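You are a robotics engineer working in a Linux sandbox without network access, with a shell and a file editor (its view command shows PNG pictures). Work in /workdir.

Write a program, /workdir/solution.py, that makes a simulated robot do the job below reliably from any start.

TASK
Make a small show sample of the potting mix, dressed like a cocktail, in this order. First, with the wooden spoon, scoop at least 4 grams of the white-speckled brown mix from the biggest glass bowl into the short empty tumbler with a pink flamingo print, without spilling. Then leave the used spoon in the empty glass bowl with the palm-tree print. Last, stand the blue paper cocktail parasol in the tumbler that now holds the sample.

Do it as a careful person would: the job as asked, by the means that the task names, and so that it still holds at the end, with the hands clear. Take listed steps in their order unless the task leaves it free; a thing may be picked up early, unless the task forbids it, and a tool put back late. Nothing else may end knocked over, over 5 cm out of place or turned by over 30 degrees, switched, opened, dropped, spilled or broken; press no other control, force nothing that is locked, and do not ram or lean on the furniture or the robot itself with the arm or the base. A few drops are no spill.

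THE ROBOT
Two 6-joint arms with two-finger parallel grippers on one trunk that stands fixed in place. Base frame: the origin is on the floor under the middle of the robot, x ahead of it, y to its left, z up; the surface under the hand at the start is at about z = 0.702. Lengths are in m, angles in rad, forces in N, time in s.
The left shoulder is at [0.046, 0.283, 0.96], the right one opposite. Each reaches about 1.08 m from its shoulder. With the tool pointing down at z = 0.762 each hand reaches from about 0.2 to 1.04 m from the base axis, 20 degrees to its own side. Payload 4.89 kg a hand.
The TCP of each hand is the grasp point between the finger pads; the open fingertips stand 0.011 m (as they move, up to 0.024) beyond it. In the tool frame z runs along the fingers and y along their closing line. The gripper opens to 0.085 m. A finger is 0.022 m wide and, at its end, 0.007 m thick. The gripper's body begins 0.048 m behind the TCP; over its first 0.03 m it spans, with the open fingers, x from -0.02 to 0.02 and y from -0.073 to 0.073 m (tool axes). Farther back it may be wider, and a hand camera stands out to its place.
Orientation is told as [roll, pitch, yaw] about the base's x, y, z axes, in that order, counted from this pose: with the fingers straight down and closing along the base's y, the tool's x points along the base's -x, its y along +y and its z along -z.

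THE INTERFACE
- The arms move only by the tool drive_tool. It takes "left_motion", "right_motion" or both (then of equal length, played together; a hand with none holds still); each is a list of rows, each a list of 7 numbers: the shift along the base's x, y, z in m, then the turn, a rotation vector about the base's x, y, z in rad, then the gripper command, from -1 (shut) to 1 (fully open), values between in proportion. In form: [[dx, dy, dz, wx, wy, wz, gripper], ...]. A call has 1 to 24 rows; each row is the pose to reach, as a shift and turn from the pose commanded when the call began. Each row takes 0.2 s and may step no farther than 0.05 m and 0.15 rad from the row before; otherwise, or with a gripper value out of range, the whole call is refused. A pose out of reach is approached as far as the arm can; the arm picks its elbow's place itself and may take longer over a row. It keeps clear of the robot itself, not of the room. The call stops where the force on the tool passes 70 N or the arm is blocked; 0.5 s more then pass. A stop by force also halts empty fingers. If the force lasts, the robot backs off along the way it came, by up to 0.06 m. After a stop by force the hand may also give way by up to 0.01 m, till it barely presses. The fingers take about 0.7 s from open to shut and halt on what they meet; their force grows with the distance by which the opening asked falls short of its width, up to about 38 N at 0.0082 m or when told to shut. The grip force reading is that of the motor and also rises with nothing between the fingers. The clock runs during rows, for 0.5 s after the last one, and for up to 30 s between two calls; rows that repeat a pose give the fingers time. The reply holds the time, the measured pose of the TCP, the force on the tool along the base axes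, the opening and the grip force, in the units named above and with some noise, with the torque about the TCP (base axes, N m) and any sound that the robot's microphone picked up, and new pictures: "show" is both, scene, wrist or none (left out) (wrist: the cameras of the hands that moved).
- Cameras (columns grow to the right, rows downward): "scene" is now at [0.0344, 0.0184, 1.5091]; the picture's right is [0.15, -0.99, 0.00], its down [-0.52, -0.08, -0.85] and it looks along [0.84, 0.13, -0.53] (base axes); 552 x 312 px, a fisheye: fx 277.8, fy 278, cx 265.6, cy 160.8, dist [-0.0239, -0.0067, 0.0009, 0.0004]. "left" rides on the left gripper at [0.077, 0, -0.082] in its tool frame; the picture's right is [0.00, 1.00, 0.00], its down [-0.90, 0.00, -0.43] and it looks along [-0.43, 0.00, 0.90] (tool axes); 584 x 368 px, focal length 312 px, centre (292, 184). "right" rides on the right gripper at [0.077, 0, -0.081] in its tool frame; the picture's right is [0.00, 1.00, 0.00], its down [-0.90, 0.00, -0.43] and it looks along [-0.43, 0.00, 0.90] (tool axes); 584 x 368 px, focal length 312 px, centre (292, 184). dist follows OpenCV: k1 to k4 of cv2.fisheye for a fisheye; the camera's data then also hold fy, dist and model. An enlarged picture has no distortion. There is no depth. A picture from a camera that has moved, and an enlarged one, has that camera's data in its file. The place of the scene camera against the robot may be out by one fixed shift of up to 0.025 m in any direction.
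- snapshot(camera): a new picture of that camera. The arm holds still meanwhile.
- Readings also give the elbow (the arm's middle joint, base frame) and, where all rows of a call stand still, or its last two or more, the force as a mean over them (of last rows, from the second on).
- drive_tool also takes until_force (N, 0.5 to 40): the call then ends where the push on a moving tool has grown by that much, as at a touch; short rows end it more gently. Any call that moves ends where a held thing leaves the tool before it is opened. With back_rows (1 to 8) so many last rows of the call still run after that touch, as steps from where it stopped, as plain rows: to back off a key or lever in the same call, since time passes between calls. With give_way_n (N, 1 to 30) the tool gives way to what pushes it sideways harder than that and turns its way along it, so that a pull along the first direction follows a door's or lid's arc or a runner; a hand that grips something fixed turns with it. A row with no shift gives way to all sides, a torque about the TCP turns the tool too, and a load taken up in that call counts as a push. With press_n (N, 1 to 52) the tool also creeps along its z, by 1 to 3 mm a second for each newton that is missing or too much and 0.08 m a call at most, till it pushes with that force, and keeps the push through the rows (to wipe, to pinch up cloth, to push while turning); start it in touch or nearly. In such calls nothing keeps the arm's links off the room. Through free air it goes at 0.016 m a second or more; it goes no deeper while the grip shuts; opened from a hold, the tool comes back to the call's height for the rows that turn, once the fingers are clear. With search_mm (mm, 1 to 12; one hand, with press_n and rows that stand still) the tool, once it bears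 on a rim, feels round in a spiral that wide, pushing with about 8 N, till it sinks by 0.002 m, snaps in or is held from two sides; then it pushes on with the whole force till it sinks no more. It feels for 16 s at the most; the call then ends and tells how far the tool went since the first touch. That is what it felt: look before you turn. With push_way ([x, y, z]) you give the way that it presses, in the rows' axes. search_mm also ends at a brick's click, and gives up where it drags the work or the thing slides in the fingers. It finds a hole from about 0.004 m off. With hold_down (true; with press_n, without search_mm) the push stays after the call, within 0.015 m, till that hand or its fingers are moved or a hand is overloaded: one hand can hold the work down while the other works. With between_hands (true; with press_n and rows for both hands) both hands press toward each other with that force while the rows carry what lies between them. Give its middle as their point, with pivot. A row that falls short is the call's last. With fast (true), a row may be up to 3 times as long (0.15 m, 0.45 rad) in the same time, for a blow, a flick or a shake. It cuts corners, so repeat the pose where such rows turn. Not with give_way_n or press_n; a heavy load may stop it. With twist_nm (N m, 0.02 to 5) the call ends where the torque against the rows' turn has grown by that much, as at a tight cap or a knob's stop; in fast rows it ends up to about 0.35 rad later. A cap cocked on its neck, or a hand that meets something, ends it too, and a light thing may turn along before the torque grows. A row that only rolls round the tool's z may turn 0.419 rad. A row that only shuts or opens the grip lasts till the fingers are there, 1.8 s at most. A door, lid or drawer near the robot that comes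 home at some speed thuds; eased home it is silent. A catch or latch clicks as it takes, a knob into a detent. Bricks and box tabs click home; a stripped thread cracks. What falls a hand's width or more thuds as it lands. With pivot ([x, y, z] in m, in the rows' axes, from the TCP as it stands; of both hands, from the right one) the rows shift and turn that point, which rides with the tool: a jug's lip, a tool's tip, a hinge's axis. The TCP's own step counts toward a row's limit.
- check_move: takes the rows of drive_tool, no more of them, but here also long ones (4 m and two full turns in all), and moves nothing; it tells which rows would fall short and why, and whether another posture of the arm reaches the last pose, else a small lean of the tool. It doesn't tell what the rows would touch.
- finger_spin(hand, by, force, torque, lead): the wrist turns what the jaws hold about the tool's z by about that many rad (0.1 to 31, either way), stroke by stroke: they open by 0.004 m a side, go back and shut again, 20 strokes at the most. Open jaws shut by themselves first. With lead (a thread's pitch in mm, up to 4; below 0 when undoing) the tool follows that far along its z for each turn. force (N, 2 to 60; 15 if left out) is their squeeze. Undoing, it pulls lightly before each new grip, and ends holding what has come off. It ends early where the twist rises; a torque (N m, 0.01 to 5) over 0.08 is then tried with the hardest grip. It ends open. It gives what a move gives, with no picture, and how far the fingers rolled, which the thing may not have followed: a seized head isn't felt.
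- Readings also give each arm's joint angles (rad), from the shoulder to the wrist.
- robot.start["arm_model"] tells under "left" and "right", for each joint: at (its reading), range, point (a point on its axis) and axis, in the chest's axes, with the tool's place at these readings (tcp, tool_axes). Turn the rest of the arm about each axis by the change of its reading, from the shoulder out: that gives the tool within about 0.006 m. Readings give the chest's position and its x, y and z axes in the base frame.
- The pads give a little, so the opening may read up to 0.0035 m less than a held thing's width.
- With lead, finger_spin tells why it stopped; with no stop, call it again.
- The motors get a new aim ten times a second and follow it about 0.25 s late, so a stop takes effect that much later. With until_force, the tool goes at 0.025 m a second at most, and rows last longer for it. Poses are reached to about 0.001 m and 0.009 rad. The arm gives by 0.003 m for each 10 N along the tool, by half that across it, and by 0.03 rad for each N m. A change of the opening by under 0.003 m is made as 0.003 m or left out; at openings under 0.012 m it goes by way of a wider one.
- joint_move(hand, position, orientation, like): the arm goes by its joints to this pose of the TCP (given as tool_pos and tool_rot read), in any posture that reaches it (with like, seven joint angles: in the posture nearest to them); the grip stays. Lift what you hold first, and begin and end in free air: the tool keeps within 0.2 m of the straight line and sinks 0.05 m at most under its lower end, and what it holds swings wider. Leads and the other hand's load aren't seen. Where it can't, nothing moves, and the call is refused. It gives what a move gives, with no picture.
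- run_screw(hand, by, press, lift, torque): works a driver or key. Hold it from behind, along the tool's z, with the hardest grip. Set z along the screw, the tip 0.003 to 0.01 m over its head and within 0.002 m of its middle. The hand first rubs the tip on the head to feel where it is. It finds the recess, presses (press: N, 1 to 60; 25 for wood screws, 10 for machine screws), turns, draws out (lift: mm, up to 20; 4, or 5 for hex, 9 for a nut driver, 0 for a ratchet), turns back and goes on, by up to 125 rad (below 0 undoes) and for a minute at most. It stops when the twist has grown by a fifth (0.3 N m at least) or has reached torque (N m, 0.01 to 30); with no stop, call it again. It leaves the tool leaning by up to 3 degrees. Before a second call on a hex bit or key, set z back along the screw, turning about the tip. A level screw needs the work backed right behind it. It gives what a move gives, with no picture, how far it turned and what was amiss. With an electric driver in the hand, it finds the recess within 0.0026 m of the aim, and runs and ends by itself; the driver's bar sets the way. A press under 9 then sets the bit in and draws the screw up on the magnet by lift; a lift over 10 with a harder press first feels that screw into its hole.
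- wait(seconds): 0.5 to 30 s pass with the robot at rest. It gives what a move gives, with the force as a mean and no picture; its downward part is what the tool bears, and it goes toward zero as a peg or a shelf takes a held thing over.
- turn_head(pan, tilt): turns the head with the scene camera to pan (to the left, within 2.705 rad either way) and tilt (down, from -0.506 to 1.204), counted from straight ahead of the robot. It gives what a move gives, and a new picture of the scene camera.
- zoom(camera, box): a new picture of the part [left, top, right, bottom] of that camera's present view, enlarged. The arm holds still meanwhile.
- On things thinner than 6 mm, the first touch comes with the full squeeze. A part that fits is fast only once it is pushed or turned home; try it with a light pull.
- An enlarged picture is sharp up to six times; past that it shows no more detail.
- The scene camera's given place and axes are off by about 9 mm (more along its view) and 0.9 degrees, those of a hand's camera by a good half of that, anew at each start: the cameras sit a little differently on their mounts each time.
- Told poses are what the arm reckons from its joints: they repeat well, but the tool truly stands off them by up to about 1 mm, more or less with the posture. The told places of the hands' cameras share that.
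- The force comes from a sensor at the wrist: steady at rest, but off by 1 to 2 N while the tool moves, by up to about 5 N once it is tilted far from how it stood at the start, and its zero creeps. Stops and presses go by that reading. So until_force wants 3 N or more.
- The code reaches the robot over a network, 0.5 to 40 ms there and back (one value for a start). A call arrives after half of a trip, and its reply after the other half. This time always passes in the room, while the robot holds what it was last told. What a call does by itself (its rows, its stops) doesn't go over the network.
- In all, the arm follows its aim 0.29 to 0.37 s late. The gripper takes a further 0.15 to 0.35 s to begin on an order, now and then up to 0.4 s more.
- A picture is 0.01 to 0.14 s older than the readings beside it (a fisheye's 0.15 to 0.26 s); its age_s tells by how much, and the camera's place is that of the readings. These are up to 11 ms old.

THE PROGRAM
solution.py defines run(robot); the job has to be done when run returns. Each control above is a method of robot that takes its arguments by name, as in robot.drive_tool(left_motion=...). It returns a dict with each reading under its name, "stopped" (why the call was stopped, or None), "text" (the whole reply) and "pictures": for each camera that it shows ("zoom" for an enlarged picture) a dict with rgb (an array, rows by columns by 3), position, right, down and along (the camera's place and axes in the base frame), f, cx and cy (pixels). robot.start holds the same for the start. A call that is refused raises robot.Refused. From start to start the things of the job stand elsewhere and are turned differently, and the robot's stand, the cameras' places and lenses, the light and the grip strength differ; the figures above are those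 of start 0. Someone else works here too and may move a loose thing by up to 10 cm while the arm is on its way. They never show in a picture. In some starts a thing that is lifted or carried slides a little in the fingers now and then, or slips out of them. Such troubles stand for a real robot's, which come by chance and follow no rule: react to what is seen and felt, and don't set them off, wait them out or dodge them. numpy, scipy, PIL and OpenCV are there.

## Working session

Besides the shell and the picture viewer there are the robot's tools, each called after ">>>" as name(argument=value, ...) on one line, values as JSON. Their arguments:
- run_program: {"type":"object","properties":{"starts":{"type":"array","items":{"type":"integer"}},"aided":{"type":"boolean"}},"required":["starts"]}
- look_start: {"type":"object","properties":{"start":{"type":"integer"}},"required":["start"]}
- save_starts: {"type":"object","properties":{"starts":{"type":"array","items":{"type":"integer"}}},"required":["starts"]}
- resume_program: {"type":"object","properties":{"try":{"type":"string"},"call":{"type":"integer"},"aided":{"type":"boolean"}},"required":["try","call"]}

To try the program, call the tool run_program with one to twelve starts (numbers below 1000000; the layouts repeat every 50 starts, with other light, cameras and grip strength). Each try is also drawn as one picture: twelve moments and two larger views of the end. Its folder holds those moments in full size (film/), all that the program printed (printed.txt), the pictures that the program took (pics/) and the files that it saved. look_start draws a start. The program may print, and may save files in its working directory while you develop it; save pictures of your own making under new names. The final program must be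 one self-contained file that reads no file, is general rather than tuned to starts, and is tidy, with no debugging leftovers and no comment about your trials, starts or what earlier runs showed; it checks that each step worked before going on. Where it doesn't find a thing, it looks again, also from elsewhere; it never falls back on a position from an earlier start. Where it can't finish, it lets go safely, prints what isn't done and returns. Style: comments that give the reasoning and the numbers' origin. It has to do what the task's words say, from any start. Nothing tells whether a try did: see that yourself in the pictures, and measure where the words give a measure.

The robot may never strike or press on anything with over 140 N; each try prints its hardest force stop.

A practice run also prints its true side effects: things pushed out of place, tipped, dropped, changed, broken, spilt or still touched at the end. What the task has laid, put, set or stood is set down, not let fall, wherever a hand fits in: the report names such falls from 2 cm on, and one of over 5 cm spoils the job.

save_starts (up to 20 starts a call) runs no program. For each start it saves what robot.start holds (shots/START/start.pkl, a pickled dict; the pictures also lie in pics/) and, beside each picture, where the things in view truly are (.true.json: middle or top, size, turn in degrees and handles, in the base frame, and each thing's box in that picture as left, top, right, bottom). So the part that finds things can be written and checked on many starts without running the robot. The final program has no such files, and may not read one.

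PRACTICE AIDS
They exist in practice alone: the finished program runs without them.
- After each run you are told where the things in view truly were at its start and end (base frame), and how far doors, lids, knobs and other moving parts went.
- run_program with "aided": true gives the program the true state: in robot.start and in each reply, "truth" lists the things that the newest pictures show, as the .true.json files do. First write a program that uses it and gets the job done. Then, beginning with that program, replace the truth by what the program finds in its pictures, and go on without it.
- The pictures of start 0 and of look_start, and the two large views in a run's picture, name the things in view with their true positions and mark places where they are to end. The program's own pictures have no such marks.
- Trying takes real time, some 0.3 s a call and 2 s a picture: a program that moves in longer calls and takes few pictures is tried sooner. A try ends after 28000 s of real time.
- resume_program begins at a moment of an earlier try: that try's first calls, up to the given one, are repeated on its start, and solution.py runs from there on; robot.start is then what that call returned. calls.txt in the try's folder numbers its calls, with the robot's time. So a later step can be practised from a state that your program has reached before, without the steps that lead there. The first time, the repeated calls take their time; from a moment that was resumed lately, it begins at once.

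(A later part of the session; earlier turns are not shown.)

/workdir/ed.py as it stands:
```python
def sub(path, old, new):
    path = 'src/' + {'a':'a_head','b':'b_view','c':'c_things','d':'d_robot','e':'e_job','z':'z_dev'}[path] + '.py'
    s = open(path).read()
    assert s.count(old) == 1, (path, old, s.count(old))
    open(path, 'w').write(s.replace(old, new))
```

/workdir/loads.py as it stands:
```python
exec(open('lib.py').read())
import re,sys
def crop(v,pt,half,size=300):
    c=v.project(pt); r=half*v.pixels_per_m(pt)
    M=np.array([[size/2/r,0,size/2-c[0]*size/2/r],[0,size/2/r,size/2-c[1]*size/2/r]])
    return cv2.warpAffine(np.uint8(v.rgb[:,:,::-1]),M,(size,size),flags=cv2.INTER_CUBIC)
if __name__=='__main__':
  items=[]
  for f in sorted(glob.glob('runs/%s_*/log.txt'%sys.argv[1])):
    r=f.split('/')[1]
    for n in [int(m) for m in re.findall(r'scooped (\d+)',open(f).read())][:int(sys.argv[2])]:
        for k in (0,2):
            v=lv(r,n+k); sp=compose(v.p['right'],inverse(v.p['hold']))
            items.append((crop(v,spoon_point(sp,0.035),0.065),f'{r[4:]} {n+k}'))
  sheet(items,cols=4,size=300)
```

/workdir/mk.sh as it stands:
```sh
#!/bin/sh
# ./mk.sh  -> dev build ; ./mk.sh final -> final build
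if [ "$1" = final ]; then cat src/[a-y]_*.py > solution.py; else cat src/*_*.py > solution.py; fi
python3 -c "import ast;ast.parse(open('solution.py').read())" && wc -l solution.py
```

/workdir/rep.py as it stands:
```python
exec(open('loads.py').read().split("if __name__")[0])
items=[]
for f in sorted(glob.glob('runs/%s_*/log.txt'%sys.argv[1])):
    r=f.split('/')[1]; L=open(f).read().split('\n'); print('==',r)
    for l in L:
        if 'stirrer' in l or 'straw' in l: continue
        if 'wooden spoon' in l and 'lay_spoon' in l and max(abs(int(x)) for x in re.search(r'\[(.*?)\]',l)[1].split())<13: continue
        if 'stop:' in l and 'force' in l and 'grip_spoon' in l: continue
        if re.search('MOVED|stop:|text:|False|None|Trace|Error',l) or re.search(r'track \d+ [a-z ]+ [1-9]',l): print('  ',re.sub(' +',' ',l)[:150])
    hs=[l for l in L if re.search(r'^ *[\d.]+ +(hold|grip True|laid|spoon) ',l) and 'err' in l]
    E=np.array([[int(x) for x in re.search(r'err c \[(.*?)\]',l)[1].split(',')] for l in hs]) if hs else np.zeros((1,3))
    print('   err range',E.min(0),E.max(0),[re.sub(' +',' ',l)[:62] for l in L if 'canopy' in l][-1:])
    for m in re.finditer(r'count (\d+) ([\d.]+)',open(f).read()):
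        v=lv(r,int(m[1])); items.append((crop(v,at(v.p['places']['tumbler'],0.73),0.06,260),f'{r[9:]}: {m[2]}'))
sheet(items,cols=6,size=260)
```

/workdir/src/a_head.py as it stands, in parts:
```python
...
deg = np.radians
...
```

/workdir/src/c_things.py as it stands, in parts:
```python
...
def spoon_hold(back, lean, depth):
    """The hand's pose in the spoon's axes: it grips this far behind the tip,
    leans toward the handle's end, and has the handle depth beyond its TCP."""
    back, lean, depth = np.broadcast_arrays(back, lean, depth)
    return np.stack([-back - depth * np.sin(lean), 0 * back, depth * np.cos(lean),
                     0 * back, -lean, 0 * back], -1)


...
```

```bash
cd /workdir && python3 rep.py 071; grep -h "grip \|count\|laid\|parasol" runs/071_start{27,6,4,21}/log.txt | cut -c1-150
```

```text
== 071_start18
    87.0 track 26 big bowl None q 0.25 [6 0]
   152.5 stop: stopped in row 2 (right hand): the force fill_tumbler>lay_spoon
   err range [ -7  -2 -12] [2 3 1] ['242.1 canopy 59 2 [305 -49 789] 170.7 10 miss 0.3 [ 2 -2 62]']
== 071_start2
    59.6 track 17 empty bowl None q 0.21 [ 0 -1]
    73.1 stop: stopped in row 2 (right hand): the force fill_tumbler>take_spoon_to_work>carry_spoon
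    97.3 track 23 empty bowl None q 0.25 [ 0 -1]
   err range [-3 -1 -5] [3 1 3] ['293.2 canopy 70 2 [421 -8 790] 12.0 12 miss 0.3 [1 2 1]']
== 071_start21
   156.4 stop: stopped in row 2 (right hand): the force fill_tumbler>lay_spoon
   230.4 stop: stopped in row 13 (left hand): the held stand_parasol>set_parasol>close_in
   230.4 text: heard: thud stand_parasol>set_parasol>close_in
   245.1 easiest 9 None
   271.6 * MOVED paper cocktail parasol [ -1 -6 -11] tilt 70 stand_parasol>lay_parasol
   296.9 stop: stopped in row 8 (left hand): the held t stand_parasol>take_parasol
   303.6 easiest 9 None
   319.6 stop: stopped in row 6 (left hand): the held t stand_parasol>take_parasol
   328.5 easiest 9 None
   357.1 * MOVED paper cocktail parasol [ 4 -3 -7] tilt 70 stand_parasol>lay_parasol
   err range [-1 -2 -5] [8 1 2] ['399.9 canopy 99 2 [292 -29 791] 6.5 9 miss 0.2 [1 3 1]']
== 071_start25
   err range [-2 -1 -6] [6 2 2] ['238.2 canopy 59 2 [313 12 791] 171.9 12 miss 0.2 [-1 4 64]']
== 071_start27
    79.0 track 19 empty bowl None q 0.23 [-1 -1]
   169.4 track 36 empty bowl None q 0.23 [-1 -1]
   263.3 track 53 empty bowl None q 0.23 [-1 -1]
   297.2 track 63 tumbler None q 0.25 [-2 0]
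   326.0 stop: stopped in row 2 (left hand): the force stand_parasol>set_parasol
   err range [-5 -2 -5] [5 1 3] ['332.4 canopy 76 2 [458 -1 789] 12.8 13 miss 0.4 [1 5 2]']
== 071_start29
   err range [-3 -1 -6] [4 2 1] ['284.4 canopy 70 2 [279 48 790] 8.2 10 miss 0.4 [ 1 -1 2]']
== 071_start4
   err range [-2 -2 -4] [9 1 3] ['335.1 canopy 76 2 [398 -11 789] 10.3 14 miss 0.2 [-1 -3 2]']
== 071_start6
   err range [-4 -3 -5] [3 1 2] ['334.7 canopy 76 2 [462 73 790] 10.9 11 miss 0.3 [1 0 2]']
 55.7 grip True [-227   20] 20.0 [-227   20] 20.0 0.0123 err c [0, 0, -2] h [0, -1, -2]
 75.0 laid big bowl 19.8 err c [1, -1, -2] h [2, -1, -1]
 90.9 grip True [-226    6] 45.0 [-226    6] 45.0 0.0117 err c [-5, -1, 3] h [-4, -1, 3]
157.0 laid big bowl 19.8 err c [5, 0, -3] h [5, 0, 1]
165.4 count 35 11.2
180.7 grip True [-226    6] 45.0 [-226    6] 45.0 0.0117 err c [-3, -1, 2] h [-2, 0, 2]
250.5 laid big bowl 19.9 err c [3, -2, -2] h [3, -1, 0]
258.8 count 52 18.4
275.0 grip True [-233    9] 20.0 [-233    9] 20.0 0.0123 err c [-5, -1, 3] h [-5, -1, 4]
293.4 laid empty bowl 31.8 err c [1, -1, -5] h [1, 0, -4]
314.8    * MOVED flamingo stirrer [-3 -1  0] tilt 15 stand_parasol>take_parasol
317.5    * MOVED spotted paper straw [-1 -1  1] tilt 15 stand_parasol>take_parasol
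317.5 parasol taken True 0.0033 [ 2 -3 -3]
326.0    stop: stopped in row 2 (left hand): the force  stand_parasol>set_parasol
329.2 parasol set -150.0 [ 4  0 -2]
 57.1 grip True [-243   20] 10.0 [-243   20] 10.0 0.0125 err c [-3, 0, -2] h [-3, 0, -2]
 76.5 laid big bowl 20.0 err c [-3, 1, -1] h [-3, 1, -1]
 92.7 grip True [-145    6] 36.0 [-145    6] 36.0 0.0108 err c [-1, 0, 0] h [0, 0, 1]
159.6 laid big bowl 19.7 err c [3, 1, -3] h [3, 1, 2]
166.7 count 35 10.6
183.2 grip True [-145    6] 36.0 [-145    6] 36.0 0.0108 err c [0, -1, 1] h [0, 1, 2]
252.7 laid big bowl 20.3 err c [-1, -1, -2] h [0, 1, 2]
259.9 count 52 20.5
276.0 grip True [-242   10] 10.0 [-242   10] 10.0 0.012 err c [0, 0, 2] h [0, 0, 3]
294.5 laid empty bowl 32.1 err c [0, 0, -5] h [1, 1, -5]
317.1    * MOVED flamingo stirrer [-3 -1  0] tilt 16 stand_parasol>take_parasol
319.8    * MOVED spotted paper straw [-1 -1  1] tilt 16 stand_parasol>take_parasol
319.8 parasol taken True 0.0031 [-1  1 -2]
331.5 parasol set -150.0 [-1  1 -1]
 55.7 grip True [-250   18] 0.0 [-250   18] 0.0 0.0123 err c [1, 0, -2] h [2, 0, -2]
 75.1 laid big bowl 20.0 err c [3, 0, -1] h [4, 0, -1]
 90.5 grip True [-145    6] 36.0 [-145    6] 36.0 0.0109 err c [1, -1, 3] h [1, 0, 4]
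156.4 laid big bowl 19.9 err c [8, 0, -3] h [8, 2, 1]
164.7 count 35 9.6
180.0 grip True [-145    6] 36.0 [-145    6] 36.0 0.0109 err c [1, 0, 2] h [3, 0, 2]
250.0 laid big bowl 19.9 err c [9, 0, -2] h [9, 1, 1]
258.3 count 52 19.4
274.4 grip True [-222   10] 10.0 [-222   10] 10.0 0.012 err c [1, -1, 2] h [1, 0, 3]
292.1 laid empty bowl 32.0 err c [3, 1, -4] h [3, 1, -3]
315.4    * MOVED flamingo stirrer [-3  0  0] tilt 16 stand_parasol>take_parasol
318.1 parasol taken True 0.0036 [-1  0 -1]
330.3 parasol set -150.0 [ 3 -1 -2]
 56.7 grip True [-250   18] 0.0 [-250   18] 0.0 0.0124 err c [-1, -1, -2] h [-1, 0, -2]
 76.3 laid big bowl 19.4 err c [6, 0, -3] h [6, 0, -2]
 92.7 grip True [-145    6] 36.0 [-145    6] 36.0 0.0107 err c [1, 0, 0] h [2, 0, 1]
159.8 laid big bowl 20.1 err c [8, 1, -5] h [9, 0, -1]
168.2 count 35 15.4
185.5 grip True [-220   10] 0.0 [-220   10] 0.0 0.012 err c [2, -1, 2] h [1, 0, 3]
202.9 laid empty bowl 31.9 err c [1, 0, -5] h [2, 0, -2]
224.5    * MOVED spotted paper straw [-1 -1  0] tilt 16 stand_parasol>take_parasol
224.5    * MOVED flamingo stirrer [-3 -1  0] tilt 15 stand_parasol>take_parasol
227.3 parasol taken True 0.0032 [ 0 -2 -3]
230.4    stop: stopped in row 13 (left hand): the held  stand_parasol>set_parasol>close_in
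230.4    text: heard: thud stand_parasol>set_parasol>close_in
256.9 parasol taken True 0.0036 [-3  1  0]
271.6    * MOVED paper cocktail parasol [ -1  -6 -11] tilt 70 stand_parasol>lay_parasol
296.9    stop: stopped in row 8 (left hand): the held t stand_parasol>take_parasol
319.6    stop: stopped in row 6 (left hand): the held t stand_parasol>take_parasol
344.5 parasol taken True 0.004 [0 0 3]
357.1    * MOVED paper cocktail parasol [ 4 -3 -7] tilt 70 stand_parasol>lay_parasol
383.3 parasol taken True 0.0036 [0 0 1]
395.8 parasol set -150.0 [-1  0 -1]
```

View /workdir/view/a.png

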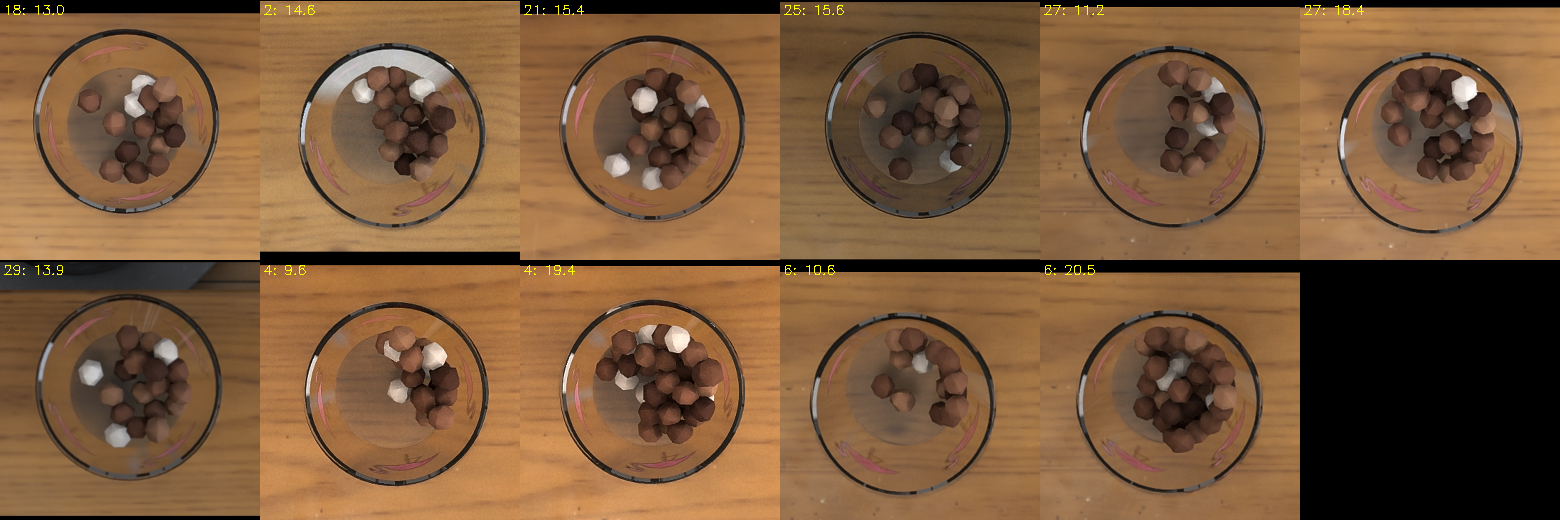

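```bash
cd /workdir && python3 - <<'E'
from ed import sub
sub('e', "WORKING_HOLDS = [spoon_hold(back, deg(lean), 0.008) for back, lean in ((0.14, 36), (0.135, 36), (0.13, 36), (0.22, 45))]",
"WORKING_HOLDS = [spoon_hold(back, deg(lean), 0.008)\n                 for back, lean in ((0.14, 36), (0.135, 36), (0.13, 36), (0.22, 44))]")
E
./mk.sh; cp -r src src_bak7; ls runs | sed 's/.*start//' | sort -n | uniq | tr '\n' ' '
```

```text
1519 solution.py
0 1 2 3 4 5 6 7 8 9 10 11 12 13 14 15 16 17 18 19 20 21 22 23 24 25 26 27 28 29 54 56 57 58 60 62 65 66 69 100 101 102 103 104 105 106 109 110 111 113 
```

>>> run_program(starts=[151,153,157,159,162,164,166,169,170,173,176,177], aided=true)

```text
start 151: the program ran to its end; ended at 296 s after 478 calls; force stops 0; side effects: parasol was dropped, not set down; picture: runs/072_start151/film.png
truly, at the start (base frame, m): wooden spoon middle [0.545, -0.115, 0.71], turned 88.0 degrees; big palm-print bowl middle [0.9, -0.056, 0.758], turned -90.0 degrees; flamingo tumbler middle [0.391, 0.049, 0.745], turned -131.0 degrees; medium palm-print bowl middle [0.675, -0.125, 0.742], turned -85.0 degrees; paper cocktail parasol middle [0.921, 0.169, 0.83], turned -85.0 degrees; potted climbing plant middle [0.79, -0.32, 0.815], turned -90.0 degrees; small nursery pot middle [0.595, -0.37, 0.744], turned -90.0 degrees; flour scoop middle [0.565, 0.18, 0.723], turned -86.0 degrees; small flamingo bowl middle [0.71, 0.245, 0.738], turned -35.0 degrees; plain glass tumbler middle [0.615, 0.375, 0.745], turned -20.0 degrees; palm-print tumbler middle [0.74, 0.385, 0.745], turned 0.0 degrees; small palm-print bowl middle [0.725, 0.075, 0.738], turned -70.0 degrees; spotted paper straw middle [0.942, 0.165,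 0.825], turned -88.0 degrees; kitchen scale middle [0.635, -0.575, 0.711], turned -90.0 degrees; potted tradescantia middle [0.909, 0.308, 0.863], turned -90.0 degrees; flamingo tumbler middle [0.979, -0.21, 0.745], turned -90.0 degrees
truly, at the end (base frame, m): wooden spoon middle [0.601, -0.151, 0.789], turned 19.0 degrees; big palm-print bowl middle [0.9, -0.056, 0.758], turned -90.0 degrees; flamingo tumbler middle [0.391, 0.049, 0.745], turned -131.0 degrees; medium palm-print bowl middle [0.675, -0.125, 0.742], turned -85.0 degrees; paper cocktail parasol middle [0.856, 0.176, 0.72], turned -83.0 degrees; flamingo stirrer middle [0.936, 0.177, 0.809], turned -88.0 degrees; spotted paper straw middle [0.941, 0.164, 0.825], turned -85.0 degrees; tall flamingo glass middle [0.929, 0.17, 0.782], turned -89.0 degrees; potted tradescantia middle [0.91, 0.318, 0.863], turned -91.0 degrees; small flamingo bowl middle [0.71, 0.245, 0.738], turned -35.0 degrees; small palm-print bowl middle [0.725, 0.075, 0.738], turned -70.0 degrees; palm-print tumbler middle [0.74, 0.385, 0.745], turned 0.0 degrees; plain glass tumbler middle [0.615, 0.375, 0.745], turned -20.0 degrees; flour scoop middle [0.565, 0.18, 0.723], turned -86.0 degrees; small nursery pot middle [0.595, -0.37, 0.744], turned -90.0 degrees
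truly, parts that move: kitchen scale tare button slides from 0 (shut) to 2 (open) mm: -0 at the start, -0 to -0 on the way, -0 at the end; left table drawer slides from 0 (shut) to 300 (open) mm: 0 at the start, 0 to 0 on the way, 0 at the end; right table drawer slides from 0 (shut) to 300 (open) mm: 0 at the start, 0 to 0 on the way, 0 at the end; pull-out reading board slides from 0 (shut) to 150 (open) mm: 150 at the start, 150 to 150 on the way, 150 at the end
count 13.0
Stopped: the left arm stopped short (out of reach). Not done: stand the parasol in the tumbler

start 153: the program ran to its end; ended at 407 s after 453 calls; force stops 0; side effects: none; picture: runs/072_start153/film.png
truly, at the start (base frame, m): wooden spoon middle [0.421, -0.089, 0.71], turned 93.0 degrees; big palm-print bowl middle [0.85, -0.106, 0.758], turned -90.0 degrees; flamingo tumbler middle [0.283, -0.039, 0.745], turned -2.0 degrees; medium palm-print bowl middle [0.625, -0.175, 0.742], turned -85.0 degrees; paper cocktail parasol middle [0.871, 0.119, 0.83], turned -85.0 degrees; potted climbing plant middle [0.74, -0.37, 0.815], turned -90.0 degrees; small flamingo bowl middle [0.66, 0.195, 0.738], turned -35.0 degrees; palm-print tumbler middle [0.69, 0.335, 0.745], turned 0.0 degrees; flamingo stirrer middle [0.888, 0.129, 0.808], turned -89.0 degrees; plain glass tumbler middle [0.565, 0.325, 0.745], turned -20.0 degrees; small nursery pot middle [0.545, -0.42, 0.744], turned -90.0 degrees; potted tradescantia middle [0.859, 0.259, 0.863], turned -90.0 degrees; spotted paper straw middle [0.892, 0.115, 0.825], turned -88.0 degrees; flour scoop middle [0.515, 0.13, 0.723], turned -86.0 degrees; tall flamingo glass middle [0.879, 0.12, 0.782], turned -90.0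 degrees; small palm-print bowl middle [0.675, 0.025, 0.738], turned -70.0 degrees
truly, at the end (base frame, m): wooden spoon middle [0.551, -0.196, 0.789], turned 16.0 degrees; big palm-print bowl middle [0.85, -0.106, 0.758], turned -90.0 degrees; flamingo tumbler middle [0.283, -0.039, 0.745], turned -2.0 degrees; medium palm-print bowl middle [0.625, -0.175, 0.742], turned -85.0 degrees; paper cocktail parasol middle [0.261, -0.051, 0.76], turned -83.0 degrees; small nursery pot middle [0.545, -0.42, 0.744], turned -90.0 degrees; plain glass tumbler middle [0.565, 0.325, 0.745], turned -20.0 degrees
truly, parts that move: left table drawer slides from 0 (shut) to 300 (open) mm: 0 at the start, 0 to 0 on the way, 0 at the end
count 0.0
count 7.2
count 15.6
Done.

start 157: the program ran to its end; ended at 458 s after 552 calls; force stops 0; side effects: none; picture: runs/072_start157/film.png
truly, at the start (base frame, m): wooden spoon middle [0.569, -0.176, 0.71], turned -88.0 degrees; big palm-print bowl middle [0.95, -0.106, 0.758], turned -90.0 degrees; flamingo tumbler middle [0.384, -0.041, 0.745], turned -170.0 degrees; medium palm-print bowl middle [0.725, -0.175, 0.742], turned -85.0 degrees; paper cocktail parasol middle [0.971, 0.119, 0.83], turned -85.0 degrees; plain glass tumbler middle [0.665, 0.325, 0.745], turned -20.0 degrees; flour scoop middle [0.615, 0.13, 0.723], turned -86.0 degrees; small flamingo bowl middle [0.76, 0.195, 0.738], turned -35.0 degrees; palm-print tumbler middle [0.79, 0.335, 0.745], turned 0.0 degrees; small nursery pot middle [0.645, -0.42, 0.744], turned -90.0 degrees; small palm-print bowl middle [0.775, 0.025, 0.738], turned -70.0 degrees; potted climbing plant middle [0.84, -0.37, 0.815], turned -90.0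 degrees; potted tradescantia middle [0.959, 0.258, 0.863], turned -90.0 degrees
truly, at the end (base frame, m): wooden spoon middle [0.651, -0.194, 0.788], turned 14.0 degrees; big palm-print bowl middle [0.95, -0.106, 0.758], turned -90.0 degrees; flamingo tumbler middle [0.384, -0.041, 0.745], turned -170.0 degrees; medium palm-print bowl middle [0.725, -0.175, 0.742], turned -85.0 degrees; paper cocktail parasol middle [0.366, -0.053, 0.759], turned -84.0 degrees
truly, parts that move: left table drawer slides from 0 (shut) to 300 (open) mm: 0 at the start, 0 to 0 on the way, 0 at the end; right table drawer slides from 0 (shut) to 300 (open) mm: 0 at the start, 0 to 0 on the way, 0 at the end
count 0.0
count 0.0
count 10.7
count 17.3
Done.

start 159: the program ran to its end; ended at 248 s after 317 calls; force stops 0; side effects: none; picture: runs/072_start159/film.png
truly, at the start (base frame, m): wooden spoon middle [0.545, -0.065, 0.71], turned 88.0 degrees; big palm-print bowl middle [0.9, -0.006, 0.758], turned -90.0 degrees; flamingo tumbler middle [0.4, 0.021, 0.745], turned 151.0 degrees; medium palm-print bowl middle [0.675, -0.075, 0.742], turned -85.0 degrees; paper cocktail parasol middle [0.921, 0.219, 0.83], turned -85.0 degrees; potted climbing plant middle [0.79, -0.27, 0.815], turned -90.0 degrees; flour scoop middle [0.565, 0.23, 0.723], turned -86.0 degrees; small nursery pot middle [0.595, -0.32, 0.744], turned -90.0 degrees; small flamingo bowl middle [0.71, 0.295, 0.738], turned -35.0 degrees; small palm-print bowl middle [0.725, 0.125, 0.738], turned -70.0 degrees; plain glass tumbler middle [0.615, 0.425, 0.745], turned -20.0 degrees; palm-print tumbler middle [0.74, 0.435, 0.745], turned 0.0 degrees; left table drawer middle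 [0.455, 0.107, 0.597], slid to 0.0 (shut 0.0, open 0.3); kitchen scale middle [0.635, -0.525, 0.711], turned -90.0 degrees; flamingo stirrer middle [0.938, 0.229, 0.808], turned -89.0 degrees
truly, at the end (base frame, m): wooden spoon middle [0.603, -0.106, 0.789], turned 23.0 degrees; big palm-print bowl middle [0.9, -0.006, 0.758], turned -90.0 degrees; flamingo tumbler middle [0.4, 0.021, 0.745], turned 151.0 degrees; medium palm-print bowl middle [0.675, -0.075, 0.742], turned -85.0 degrees; paper cocktail parasol middle [0.379, 0.006, 0.76], turned -86.0 degrees; plain glass tumbler middle [0.615, 0.425, 0.745], turned -20.0 degrees; small nursery pot middle [0.595, -0.32, 0.744], turned -90.0 degrees; kitchen scale tare button middle [0.549, -0.58, 0.721], slid to -0.0 (shut 0.0, open 0.002)
truly, parts that move: left table drawer slides from 0 (shut) to 300 (open) mm: 0 at the start, 0 to 0 on the way, 0 at the end; kitchen scale tare button slides from 0 (shut) to 2 (open) mm: -0 at the start, -0 to -0 on the way, -0 at the end; right table drawer slides from 0 (shut) to 300 (open) mm: 0 at the start, 0 to 0 on the way, 0 at the end; pull-out reading board slides from 0 (shut) to 150 (open) mm: 150 at the start, 150 to 150 on the way, 150 at the end
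count 13.9
Done.

start 162: the program ran to its end; ended at 269 s after 366 calls; force stops 0; side effects: none; picture: runs/072_start162/film.png
truly, at the start (base frame, m): wooden spoon middle [0.545, -0.065, 0.71], turned 88.0 degrees; big palm-print bowl middle [0.9, -0.006, 0.758], turned -90.0 degrees; flamingo tumbler middle [0.432, 0.031, 0.745], turned -37.0 degrees; medium palm-print bowl middle [0.675, -0.075, 0.742], turned -85.0 degrees; paper cocktail parasol middle [0.921, 0.219, 0.83], turned -85.0 degrees; small nursery pot middle [0.595, -0.32, 0.744], turned -90.0 degrees; potted climbing plant middle [0.79, -0.27, 0.815], turned -90.0 degrees; plain glass tumbler middle [0.615, 0.425, 0.745], turned -20.0 degrees; small flamingo bowl middle [0.71, 0.295, 0.738], turned -35.0 degrees; flour scoop middle [0.565, 0.23, 0.723], turned -86.0 degrees; palm-print tumbler middle [0.74, 0.435, 0.745], turned 0.0 degrees; kitchen scale middle [0.635, -0.525, 0.711], turned -90.0 degrees; small palm-print bowl middle [0.725, 0.125, 0.738], turned -70.0 degrees; kitchen scale tare button middle [0.549, -0.58, 0.721], slid to -0.0 (shut 0.0, open 0.002)
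truly, at the end (base frame, m): wooden spoon middle [0.603, -0.106, 0.789], turned 23.0 degrees; big palm-print bowl middle [0.9, -0.006, 0.758], turned -90.0 degrees; flamingo tumbler middle [0.432, 0.031, 0.745], turned -37.0 degrees; medium palm-print bowl middle [0.675, -0.075, 0.742], turned -85.0 degrees; paper cocktail parasol middle [0.454, 0.042, 0.76], turned -83.0 degrees; plain glass tumbler middle [0.615, 0.425, 0.745], turned -20.0 degrees; small nursery pot middle [0.595, -0.32, 0.744], turned -90.0 degrees; kitchen scale tare button middle [0.549, -0.58, 0.721], slid to -0.0 (shut 0.0, open 0.002)
truly, parts that move: kitchen scale tare button slides from 0 (shut) to 2 (open) mm: -0 at the start, -0 to -0 on the way, -0 at the end; left table drawer slides from 0 (shut) to 300 (open) mm: 0 at the start, 0 to 0 on the way, 0 at the end; right table drawer slides from 0 (shut) to 300 (open) mm: 0 at the start, 0 to 0 on the way, 0 at the end
count 14.3
Done.

start 164: the program ran to its end; ended at 327 s after 424 calls; force stops 0; side effects: none; picture: runs/072_start164/film.png
truly, at the start (base frame, m): wooden spoon middle [0.545, -0.165, 0.71], turned 88.0 degrees; big palm-print bowl middle [0.9, -0.106, 0.758], turned -90.0 degrees; flamingo tumbler middle [0.406, -0.078, 0.745], turned -76.0 degrees; medium palm-print bowl middle [0.675, -0.175, 0.742], turned -85.0 degrees; paper cocktail parasol middle [0.921, 0.119, 0.83], turned -85.0 degrees; potted climbing plant middle [0.79, -0.37, 0.815], turned -90.0 degrees; small nursery pot middle [0.595, -0.42, 0.744], turned -90.0 degrees; flour scoop middle [0.565, 0.13, 0.723], turned -86.0 degrees; small flamingo bowl middle [0.71, 0.195, 0.738], turned -35.0 degrees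; plain glass tumbler middle [0.615, 0.325, 0.745], turned -20.0 degrees; small palm-print bowl middle [0.725, 0.025, 0.738], turned -70.0 degrees; palm-print tumbler middle [0.74, 0.335, 0.745], turned 0.0 degrees; kitchen scale middle [0.635, -0.625, 0.711], turned -90.0 degrees
truly, at the end (base frame, m): wooden spoon middle [0.583, -0.255, 0.788], turned 9.0 degrees; big palm-print bowl middle [0.9, -0.106, 0.758], turned -90.0 degrees; flamingo tumbler middle [0.406, -0.078, 0.745], turned -76.0 degrees; medium palm-print bowl middle [0.659, -0.241, 0.742], turned -86.0 degrees; paper cocktail parasol middle [0.385, -0.093, 0.76], turned -83.0 degrees; small nursery pot middle [0.595, -0.42, 0.744], turned -90.0 degrees
truly, parts that move: left table drawer slides from 0 (shut) to 300 (open) mm: 0 at the start, 0 to 0 on the way, 0 at the end; right table drawer slides from 0 (shut) to 300 (open) mm: 0 at the start, 0 to 0 on the way, 0 at the end; kitchen scale tare button slides from 0 (shut) to 2 (open) mm: -0 at the start, -0 to -0 on the way, -0 at the end
count 14.2
Done.

start 166: the program ran to its end; ended at 345 s after 407 calls; force stops 0; side effects: none; picture: runs/072_start166/film.png
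truly, at the start (base frame, m): wooden spoon middle [0.545, -0.115, 0.71], turned 88.0 degrees; big palm-print bowl middle [0.9, -0.056, 0.758], turned -90.0 degrees; flamingo tumbler middle [0.434, 0.053, 0.745], turned -92.0 degrees; medium palm-print bowl middle [0.675, -0.125, 0.742], turned -85.0 degrees; paper cocktail parasol middle [0.921, 0.169, 0.83], turned -85.0 degrees; potted climbing plant middle [0.79, -0.32, 0.815], turned -90.0 degrees; small flamingo bowl middle [0.71, 0.245, 0.738], turned -35.0 degrees; small nursery pot middle [0.595, -0.37, 0.744], turned -90.0 degrees; palm-print tumbler middle [0.74, 0.385, 0.745], turned 0.0 degrees; plain glass tumbler middle [0.615, 0.375, 0.745], turned -20.0 degrees; flamingo stirrer middle [0.938, 0.179, 0.808], turned -89.0 degrees; potted tradescantia middle [0.909, 0.308, 0.863], turned -90.0 degrees; spotted paper straw middle [0.942, 0.165, 0.825], turned -88.0 degrees; flour scoop middle [0.565, 0.18, 0.723], turned -86.0 degrees; small palm-print bowl middle [0.725, 0.075, 0.738], turned -70.0 degrees; tall flamingo glass middle [0.929, 0.17, 0.782], turned -90.0 degrees
truly, at the end (base frame, m): wooden spoon middle [0.602, -0.154, 0.789], turned 19.0 degrees; big palm-print bowl middle [0.9, -0.056, 0.758], turned -90.0 degrees; flamingo tumbler middle [0.434, 0.053, 0.745], turned -92.0 degrees; medium palm-print bowl middle [0.675, -0.125, 0.742], turned -85.0 degrees; paper cocktail parasol middle [0.414, 0.037, 0.76], turned -86.0 degrees; small nursery pot middle [0.595, -0.37, 0.744], turned -90.0 degrees; plain glass tumbler middle [0.615, 0.375, 0.745], turned -20.0 degrees
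truly, parts that move: kitchen scale tare button slides from 0 (shut) to 2 (open) mm: -0 at the start, -0 to -0 on the way, -0 at the end; left table drawer slides from 0 (shut) to 300 (open) mm: 0 at the start, 0 to 0 on the way, 0 at the end; right table drawer slides from 0 (shut) to 300 (open) mm: 0 at the start, 0 to 0 on the way, 0 at the end; pull-out reading board slides from 0 (shut) to 150 (open) mm: 150 at the start, 150 to 150 on the way, 150 at the end
count 11.9
count 16.8
Done.

start 169: the program ran to its end; ended at 131 s after 178 calls; force stops 0; side effects: none; picture: runs/072_start169/film.png
truly, at the start (base frame, m): wooden spoon middle [0.495, -0.165, 0.71], turned 88.0 degrees; big palm-print bowl middle [0.85, -0.106, 0.758], turned -90.0 degrees; flamingo tumbler middle [0.308, -0.058, 0.745], turned -37.0 degrees; medium palm-print bowl middle [0.625, -0.175, 0.742], turned -85.0 degrees; paper cocktail parasol middle [0.871, 0.119, 0.83], turned -85.0 degrees; small flamingo bowl middle [0.66, 0.195, 0.738], turned -35.0 degrees; plain glass tumbler middle [0.565, 0.325, 0.745], turned -20.0 degrees; flour scoop middle [0.515, 0.13, 0.723], turned -86.0 degrees; palm-print tumbler middle [0.69, 0.335, 0.745], turned 0.0 degrees; small palm-print bowl middle [0.675, 0.025, 0.738], turned -70.0 degrees; potted tradescantia middle [0.859, 0.259, 0.863], turned -90.0 degrees; tall flamingo glass middle [0.879, 0.12, 0.782], turned -90.0 degrees; small nursery pot middle [0.545, -0.42, 0.744], turned -90.0 degrees; potted climbing plant middle [0.74, -0.37, 0.815], turned -90.0 degrees
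truly, at the end (base frame, m): wooden spoon middle [0.774, -0.129, 0.809], turned 18.0 degrees; big palm-print bowl middle [0.85, -0.106, 0.758], turned -90.0 degrees; flamingo tumbler middle [0.308, -0.058, 0.745], turned -37.0 degrees; medium palm-print bowl middle [0.625, -0.175, 0.742], turned -85.0 degrees; paper cocktail parasol middle [0.871, 0.119, 0.83], turned -85.0 degrees; small nursery pot middle [0.545, -0.42, 0.744], turned -90.0 degrees; plain glass tumbler middle [0.565, 0.325, 0.745], turned -20.0 degrees
truly, parts that move: left table drawer slides from 0 (shut) to 300 (open) mm: 0 at the start, 0 to 0 on the way, 0 at the end; right table drawer slides from 0 (shut) to 300 (open) mm: 0 at the start, 0 to 0 on the way, 0 at the end
Stopped: the tumbler is out of sight. Not done: scoop the sample into the tumbler; leave the spoon in the empty bowl; stand the parasol in the tumbler

start 170: the program ran to its end; ended at 300 s after 381 calls; force stops 0; side effects: none; picture: runs/072_start170/film.png
truly, at the start (base frame, m): wooden spoon middle [0.595, -0.165, 0.71], turned 88.0 degrees; big palm-print bowl middle [0.95, -0.105, 0.758], turned -90.0 degrees; flamingo tumbler middle [0.468, -0.083, 0.745], turned 29.0 degrees; medium palm-print bowl middle [0.725, -0.175, 0.742], turned -85.0 degrees; paper cocktail parasol middle [0.971, 0.12, 0.83], turned -85.0 degrees; small nursery pot middle [0.645, -0.42, 0.744], turned -90.0 degrees; potted climbing plant middle [0.84, -0.37, 0.815], turned -90.0 degrees; flour scoop middle [0.615, 0.13, 0.723], turned -86.0 degrees; plain glass tumbler middle [0.665, 0.325, 0.745], turned -20.0 degrees; small flamingo bowl middle [0.76, 0.195, 0.738], turned -35.0 degrees
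truly, at the end (base frame, m): wooden spoon middle [0.65, -0.195, 0.789], turned 14.0 degrees; big palm-print bowl middle [0.95, -0.105, 0.758], turned -90.0 degrees; flamingo tumbler middle [0.468, -0.083, 0.745], turned 29.0 degrees; medium palm-print bowl middle [0.725, -0.175, 0.742], turned -85.0 degrees; paper cocktail parasol middle [0.446, -0.095, 0.76], turned -84.0 degrees
truly, parts that move: left table drawer slides from 0 (shut) to 300 (open) mm: 0 at the start, 0 to 0 on the way, 0 at the end; right table drawer slides from 0 (shut) to 300 (open) mm: 0 at the start, 0 to 0 on the way, 0 at the end; pull-out reading board slides from 0 (shut) to 150 (open) mm: 150 at the start, 150 to 150 on the way, 150 at the end
count 16.2
Done.

start 173: the program ran to its end; ended at 240 s after 312 calls; force stops 0; side effects: none; picture: runs/072_start173/film.png
truly, at the start (base frame, m): wooden spoon middle [0.545, -0.115, 0.71], turned 88.0 degrees; big palm-print bowl middle [0.9, -0.056, 0.758], turned -90.0 degrees; flamingo tumbler middle [0.417, 0.034, 0.745], turned -131.0 degrees; medium palm-print bowl middle [0.675, -0.125, 0.742], turned -85.0 degrees; paper cocktail parasol middle [0.921, 0.169, 0.83], turned -85.0 degrees; flour scoop middle [0.565, 0.18, 0.723], turned -86.0 degrees; small flamingo bowl middle [0.71, 0.245, 0.738], turned -35.0 degrees; small palm-print bowl middle [0.725, 0.075, 0.738], turned -70.0 degrees; plain glass tumbler middle [0.615, 0.375, 0.745], turned -20.0 degrees; palm-print tumbler middle [0.74, 0.385, 0.745], turned 0.0 degrees; small nursery pot middle [0.595, -0.37, 0.744], turned -90.0 degrees; spotted paper straw middle [0.942, 0.165, 0.825], turned -88.0 degrees; potted climbing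 plant middle [0.79, -0.32, 0.815], turned -90.0 degrees; tall flamingo glass middle [0.929, 0.17, 0.782], turned -90.0 degrees; left table drawer middle [0.455, 0.057, 0.597], slid to 0.0 (shut 0.0, open 0.3); potted tradescantia middle [0.909, 0.308, 0.863], turned -90.0 degrees
truly, at the end (base frame, m): wooden spoon middle [0.601, -0.15, 0.789], turned 19.0 degrees; big palm-print bowl middle [0.9, -0.056, 0.758], turned -90.0 degrees; flamingo tumbler middle [0.417, 0.034, 0.745], turned -131.0 degrees; medium palm-print bowl middle [0.675, -0.125, 0.742], turned -85.0 degrees; paper cocktail parasol middle [0.396, 0.021, 0.76], turned -82.0 degrees; small nursery pot middle [0.595, -0.37, 0.744], turned -90.0 degrees; plain glass tumbler middle [0.615, 0.375, 0.745], turned -20.0 degrees
truly, parts that move: left table drawer slides from 0 (shut) to 300 (open) mm: 0 at the start, 0 to 0 on the way, 0 at the end; kitchen scale tare button slides from 0 (shut) to 2 (open) mm: -0 at the start, -0 to -0 on the way, -0 at the end; right table drawer slides from 0 (shut) to 300 (open) mm: 0 at the start, 0 to 0 on the way, 0 at the end; pull-out reading board slides from 0 (shut) to 150 (open) mm: 150 at the start, 150 to 150 on the way, 150 at the end
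count 16.6
Done.

start 176: the program ran to its end; ended at 282 s after 372 calls; force stops 0; side effects: none; picture: runs/072_start176/film.png
truly, at the start (base frame, m): wooden spoon middle [0.427, -0.085, 0.71], turned -70.0 degrees; big palm-print bowl middle [0.85, -0.006, 0.758], turned -90.0 degrees; flamingo tumbler middle [0.263, 0.011, 0.745], turned -56.0 degrees; medium palm-print bowl middle [0.625, -0.075, 0.742], turned -85.0 degrees; paper cocktail parasol middle [0.871, 0.219, 0.83], turned -85.0 degrees; potted climbing plant middle [0.74, -0.27, 0.815], turned -90.0 degrees; small nursery pot middle [0.545, -0.32, 0.744], turned -90.0 degrees; kitchen scale middle [0.585, -0.525, 0.711], turned -90.0 degrees; flour scoop middle [0.515, 0.23, 0.723], turned -86.0 degrees; small flamingo bowl middle [0.66, 0.295, 0.738], turned -35.0 degrees; small palm-print bowl middle [0.675, 0.125, 0.738], turned -70.0 degrees; sponge middle [0.775, -0.61, 0.718]; plain glass tumbler middle [0.565, 0.425, 0.745], turned -20.0 degrees; flamingo tumbler middle [0.929, -0.16, 0.745], turned -90.0 degrees; palm-print tumbler middle [0.69, 0.435, 0.745], turned 0.0 degrees
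truly, at the end (base frame, m): wooden spoon middle [0.553, -0.107, 0.789], turned 25.0 degrees; big palm-print bowl middle [0.85, -0.006, 0.758], turned -90.0 degrees; flamingo tumbler middle [0.263, 0.011, 0.745], turned -56.0 degrees; medium palm-print bowl middle [0.625, -0.075, 0.742], turned -85.0 degrees; paper cocktail parasol middle [0.239, 0.0, 0.76], turned -83.0 degrees; plain glass tumbler middle [0.565, 0.425, 0.745], turned -20.0 degrees; small nursery pot middle [0.545, -0.32, 0.744], turned -90.0 degrees; kitchen scale tare button middle [0.499, -0.58, 0.721], slid to -0.0 (shut 0.0, open 0.002)
truly, parts that move: kitchen scale tare button slides from 0 (shut) to 2 (open) mm: -0 at the start, -0 to -0 on the way, -0 at the end; left table drawer slides from 0 (shut) to 300 (open) mm: 0 at the start, 0 to 0 on the way, 0 at the end; pull-out reading board slides from 0 (shut) to 150 (open) mm: 150 at the start, 150 to 150 on the way, 150 at the end
count 14.5
Done.

start 177: the program ran to its end; ended at 242 s after 354 calls; force stops 0; side effects: none; picture: runs/072_start177/film.png
truly, at the start (base frame, m): wooden spoon middle [0.595, -0.115, 0.71], turned 88.0 degrees; big palm-print bowl middle [1.013, -0.02, 0.758], turned -95.0 degrees; flamingo tumbler middle [0.488, 0.017, 0.745], turned 149.0 degrees; medium palm-print bowl middle [0.725, -0.125, 0.742], turned -85.0 degrees; paper cocktail parasol middle [0.971, 0.169, 0.83], turned -85.0 degrees; flour scoop middle [0.615, 0.18, 0.723], turned -86.0 degrees; small flamingo bowl middle [0.76, 0.245, 0.738], turned -35.0 degrees; plain glass tumbler middle [0.665, 0.375, 0.745], turned -20.0 degrees; small nursery pot middle [0.645, -0.37, 0.744], turned -90.0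 degrees; palm-print tumbler middle [0.79, 0.385, 0.745], turned 0.0 degrees; small palm-print bowl middle [0.775, 0.075, 0.738], turned -70.0 degrees; potted climbing plant middle [0.84, -0.32, 0.815], turned -90.0 degrees; potted tradescantia middle [0.959, 0.308, 0.863], turned -90.0 degrees
truly, at the end (base frame, m): wooden spoon middle [0.651, -0.15, 0.789], turned 18.0 degrees; big palm-print bowl middle [1.013, -0.02, 0.758], turned -95.0 degrees; flamingo tumbler middle [0.488, 0.017, 0.745], turned 149.0 degrees; medium palm-print bowl middle [0.725, -0.125, 0.742], turned -85.0 degrees; paper cocktail parasol middle [0.466, 0.003, 0.76], turned -83.0 degrees
truly, parts that move: left table drawer slides from 0 (shut) to 300 (open) mm: 0 at the start, 0 to 0 on the way, 0 at the end; right table drawer slides from 0 (shut) to 300 (open) mm: 0 at the start, 0 to 0 on the way, 0 at the end
count 12.4
Done.
```

```bash
cd /workdir && python3 rep.py 072 | cut -c1-140 | grep -v "track.*None" | head -90
```

```text
== 072_start151
   266.8 stop: stopped in row 10 (left hand): the held stand_parasol>take_parasol
   266.8 text: heard: thud stand_parasol>take_parasol
   277.5 easiest 9 None
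   277.5 easiest 5 None
   277.5 easiest 9 None
   277.5 easiest 5 None
   277.5 easiest 9 None
   277.5 easiest 1 None
   277.5 parasol taken False 0.0852 
   281.6 easiest 9 None
   281.6 easiest 5 None
   281.6 easiest 9 None
   281.6 easiest 5 None
   281.6 easiest 9 None
   281.6 easiest 1 None
   281.6 parasol taken False 0.0852 
   285.5 easiest 9 None
   285.5 easiest 5 None
   290.9 * MOVED tall flamingo glass [2 1 1] tilt 1 stand_parasol>take_parasol>close_in
   290.9 * MOVED potted tradescantia [2 7 0] tilt 0 stand_parasol>take_parasol>close_in
   291.9 * MOVED tall flamingo glass [-2 -1 -1] tilt 0 stand_parasol>take_parasol>close_in
   296.3 * MOVED potted tradescantia [-1 2 0] tilt 0 let_go
   err range [-3 -1 -4] [6 1 3] ['290.9 canopy 83 2 [826 177 732] 69.4 70 miss 0.1 [0 0 0]']
== 072_start153
    62.2 stop: stopped in row 5 (right hand): the held fill_tumbler>take_spoon_to_work>carry_spoon
   212.2 stop: stopped in row 2 (right hand): the force fill_tumbler>lay_spoon
   311.1 stop: stopped in row 2 (right hand): the force fill_tumbler>lay_spoon
   err range [-10  -3  -6] [3 1 3] ['401.1 canopy 88 2 [257 -52 788] 10.6 13 miss 0.2 [-3 -1 4]']
== 072_start157
    48.6 * MOVED wooden spoon [-40 -59 0] tilt 0 fill_tumbler>take_spoon_to_work>carry_spoon>grip_spoon>close_in
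    48.6 still 14 False
    48.6 * MOVED wooden spoon [-13 -19 0] tilt 0 fill_tumbler>take_spoon_to_work>carry_spoon>grip_spoon>close_in
    50.6 grip False [-230 18] 0.0 [0 0] -0.0 0.0284
    81.7 stop: stopped in row 5 (right hand): the held fill_tumbler>take_spoon_to_work>carry_spoon
   125.4 stop: stopped in row 5 (right hand): the held fill_tumbler>take_spoon_to_work>carry_spoon
   274.1 stop: stopped in row 2 (right hand): the force fill_tumbler>lay_spoon
   363.5 stop: stopped in row 2 (right hand): the force fill_tumbler>lay_spoon
   444.2 stop: stopped in row 2 (left hand): the force stand_parasol>set_parasol
   err range [-6 -1 -6] [4 1 2] ['452.5 canopy 107 2 [356 -53 789] 164.2 18 miss 0.2 [ 2 4 64]']
== 072_start159
   err range [-3 -2 -5] [3 1 2] ['242.3 canopy 59 2 [374 2 789] 170.0 11 miss 0.2 [ 0 -1 62]']
== 072_start162
   233.7 * MOVED paper cocktail parasol [ 6 3 -5] tilt 25 stand_parasol>set_parasol
   err range [-5 -2 -7] [2 1 1] ['263.9 canopy 68 2 [461 45 788] 9.2 12 miss 0.3 [ 1 -3 4]']
== 072_start164
    46.8 * MOVED medium palm-print bowl [-16 -66 0] tilt 0 fill_tumbler>take_spoon_to_work>carry_spoon>grip_spoon>close_in
    46.8 track 12 empty bowl 59 q 0.43 [3 8]
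    46.8 still 12 False
    48.0 grip False [-250 18] 0.0 [0 0] -0.0 0.0285
    58.1 track 13 empty bowl 10 q 0.43 [-1 -1]
   233.3 stop: stopped in row 2 (right hand): the force fill_tumbler>lay_spoon
   313.1 stop: stopped in row 2 (left hand): the force stand_parasol>set_parasol
   err range [-3 -2 -5] [7 1 2] ['320.4 canopy 74 2 [382 -97 789] 169.2 11 miss 0.2 [ 0 -1 61]']
== 072_start166
    61.5 * MOVED wooden spoon [4 0 0] tilt 3 fill_tumbler>take_spoon_to_work>carry_spoon>grip_spoon
    96.5 * MOVED wooden spoon [ 2 -4 -1] tilt 21 fill_tumbler>take_spoon_to_work>grip_spoon
   280.8 * MOVED wooden spoon [ 2 -4 0] tilt 26 leave_spoon>carry_spoon>grip_spoon
   err range [-5 -1 -7] [7 4 3] ['339.2 canopy 78 2 [407 34 787] 167.8 13 miss 0.6 [ 2 -1 60]']
== 072_start169
   err range [ 0 -1 -3] [8 1 1] []
== 072_start170
    60.8 * MOVED wooden spoon [3 3 0] tilt 1 fill_tumbler>take_spoon_to_work>carry_spoon>grip_spoon
    71.9 stop: stopped in row 2 (right hand): the force fill_tumbler>take_spoon_to_work>carry_spoon
   err range [-7 -1 -6] [6 1 1] ['293.8 canopy 70 2 [439 -96 790] 168.6 13 miss 0.2 [-3 2 63]']
== 072_start173
   227.9 stop: stopped in row 2 (left hand): the force stand_parasol>set_parasol
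   err range [-5 -2 -5] [4 0 2] ['235.0 canopy 59 2 [390 19 789] 169.0 14 miss 0.4 [-1 2 62]']
== 072_start176
    46.3 * MOVED wooden spoon [54 25 0] tilt 20 fill_tumbler>take_spoon_to_work>carry_spoon>grip_spoon>close_in
    46.3 * MOVED wooden spoon [17 8 0] tilt 0 fill_tumbler>take_spoon_to_work>carry_spoon>grip_spoon>close_in
    57.6 grip False [-220 18] 0.0 [0 0] -0.0 0.0281
   262.9 track 69 tumbler 4 q 0.46 [-1 2]
   err range [-3 -2 -6] [4 1 2] ['276.7 canopy 73 2 [234 -5 790] 170.4 9 miss 0.4 [ 0 -2 63]']
== 072_start177
   err range [-3 -1 -6] [1 1 4] ['236.6 canopy 59 2 [459 -1 790] 10.3 10 miss 0.3 [3 0 2]']
```

```bash
cd /workdir && cut -c1-140 runs/072_start169/log.txt | tail -32
```

```text
 82.0   still 21 True
 83.2   track 22 empty bowl 0.0 q 0.59 [-1 -1]
 83.2   track 22 tumbler 0.0 q 0.26 [ 620 -203]
 83.2   track 22 big bowl 0.0 q 0.40 [-1 -1]
 83.2   still 22 True
 84.5   track 23 empty bowl 0.0 q 0.58 [-1 -1]
 84.5   track 23 tumbler None q 0.06 [ 620 -203]
 84.5   track 23 big bowl 0.0 q 0.37 [-1 -1]
 84.5   still 23 True
 85.8   track 24 empty bowl 0.0 q 0.58 [-1 -1]
 85.8   track 24 tumbler None q 0.18 [ 620 -203]
 85.8   track 24 big bowl 0.0 q 0.39 [-1 -1]
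 85.8   still 24 True
 87.1   track 25 empty bowl 0.0 q 0.58 [-1 -1]
 87.1   track 25 tumbler None q 0.06 [ 620 -203]
 87.1   track 25 big bowl 0.0 q 0.32 [-1 -1]
 87.1   still 25 True
 89.2   track 26 empty bowl 0.0 q 0.58 [-1 -1]
 89.2   track 26 tumbler None q 0.17 [ 620 -203]
 89.2   track 26 big bowl 0.0 q 0.33 [-1 -1]
 89.2   still 26 True
 91.4 grip True [-145    6] 36.0 [-145    6] 36.0 0.0108 err c [3, 0, 1] h [3, 1, 2]
 93.1   hold 27 [-145    6] 36.0 q 0.33 err c [3, 1, 1] h [3, 1, 2]
 93.1   track 27 big bowl 0.0 q 0.34 [-1 -1]
 95.6   track 28 big bowl 0.0 q 0.34 [-1 -1]
114.2 scooped 29
115.4   hold 30 [-145    6] 36.0 q 0.24 err c [3, 1, 1] h [3, 1, 2]
115.4   track 30 big bowl 0.0 q 0.34 [-1 -1]
117.0   track 31 big bowl 0.0 q 0.35 [-1 -1]
122.5    * MOVED wooden spoon [ 3  2 -6] tilt 25 fill_tumbler>lay_spoon
124.0 laid big bowl 19.8 err c [8, 1, -3] h [9, 0, 2]
131.5 end; real 238 s
```

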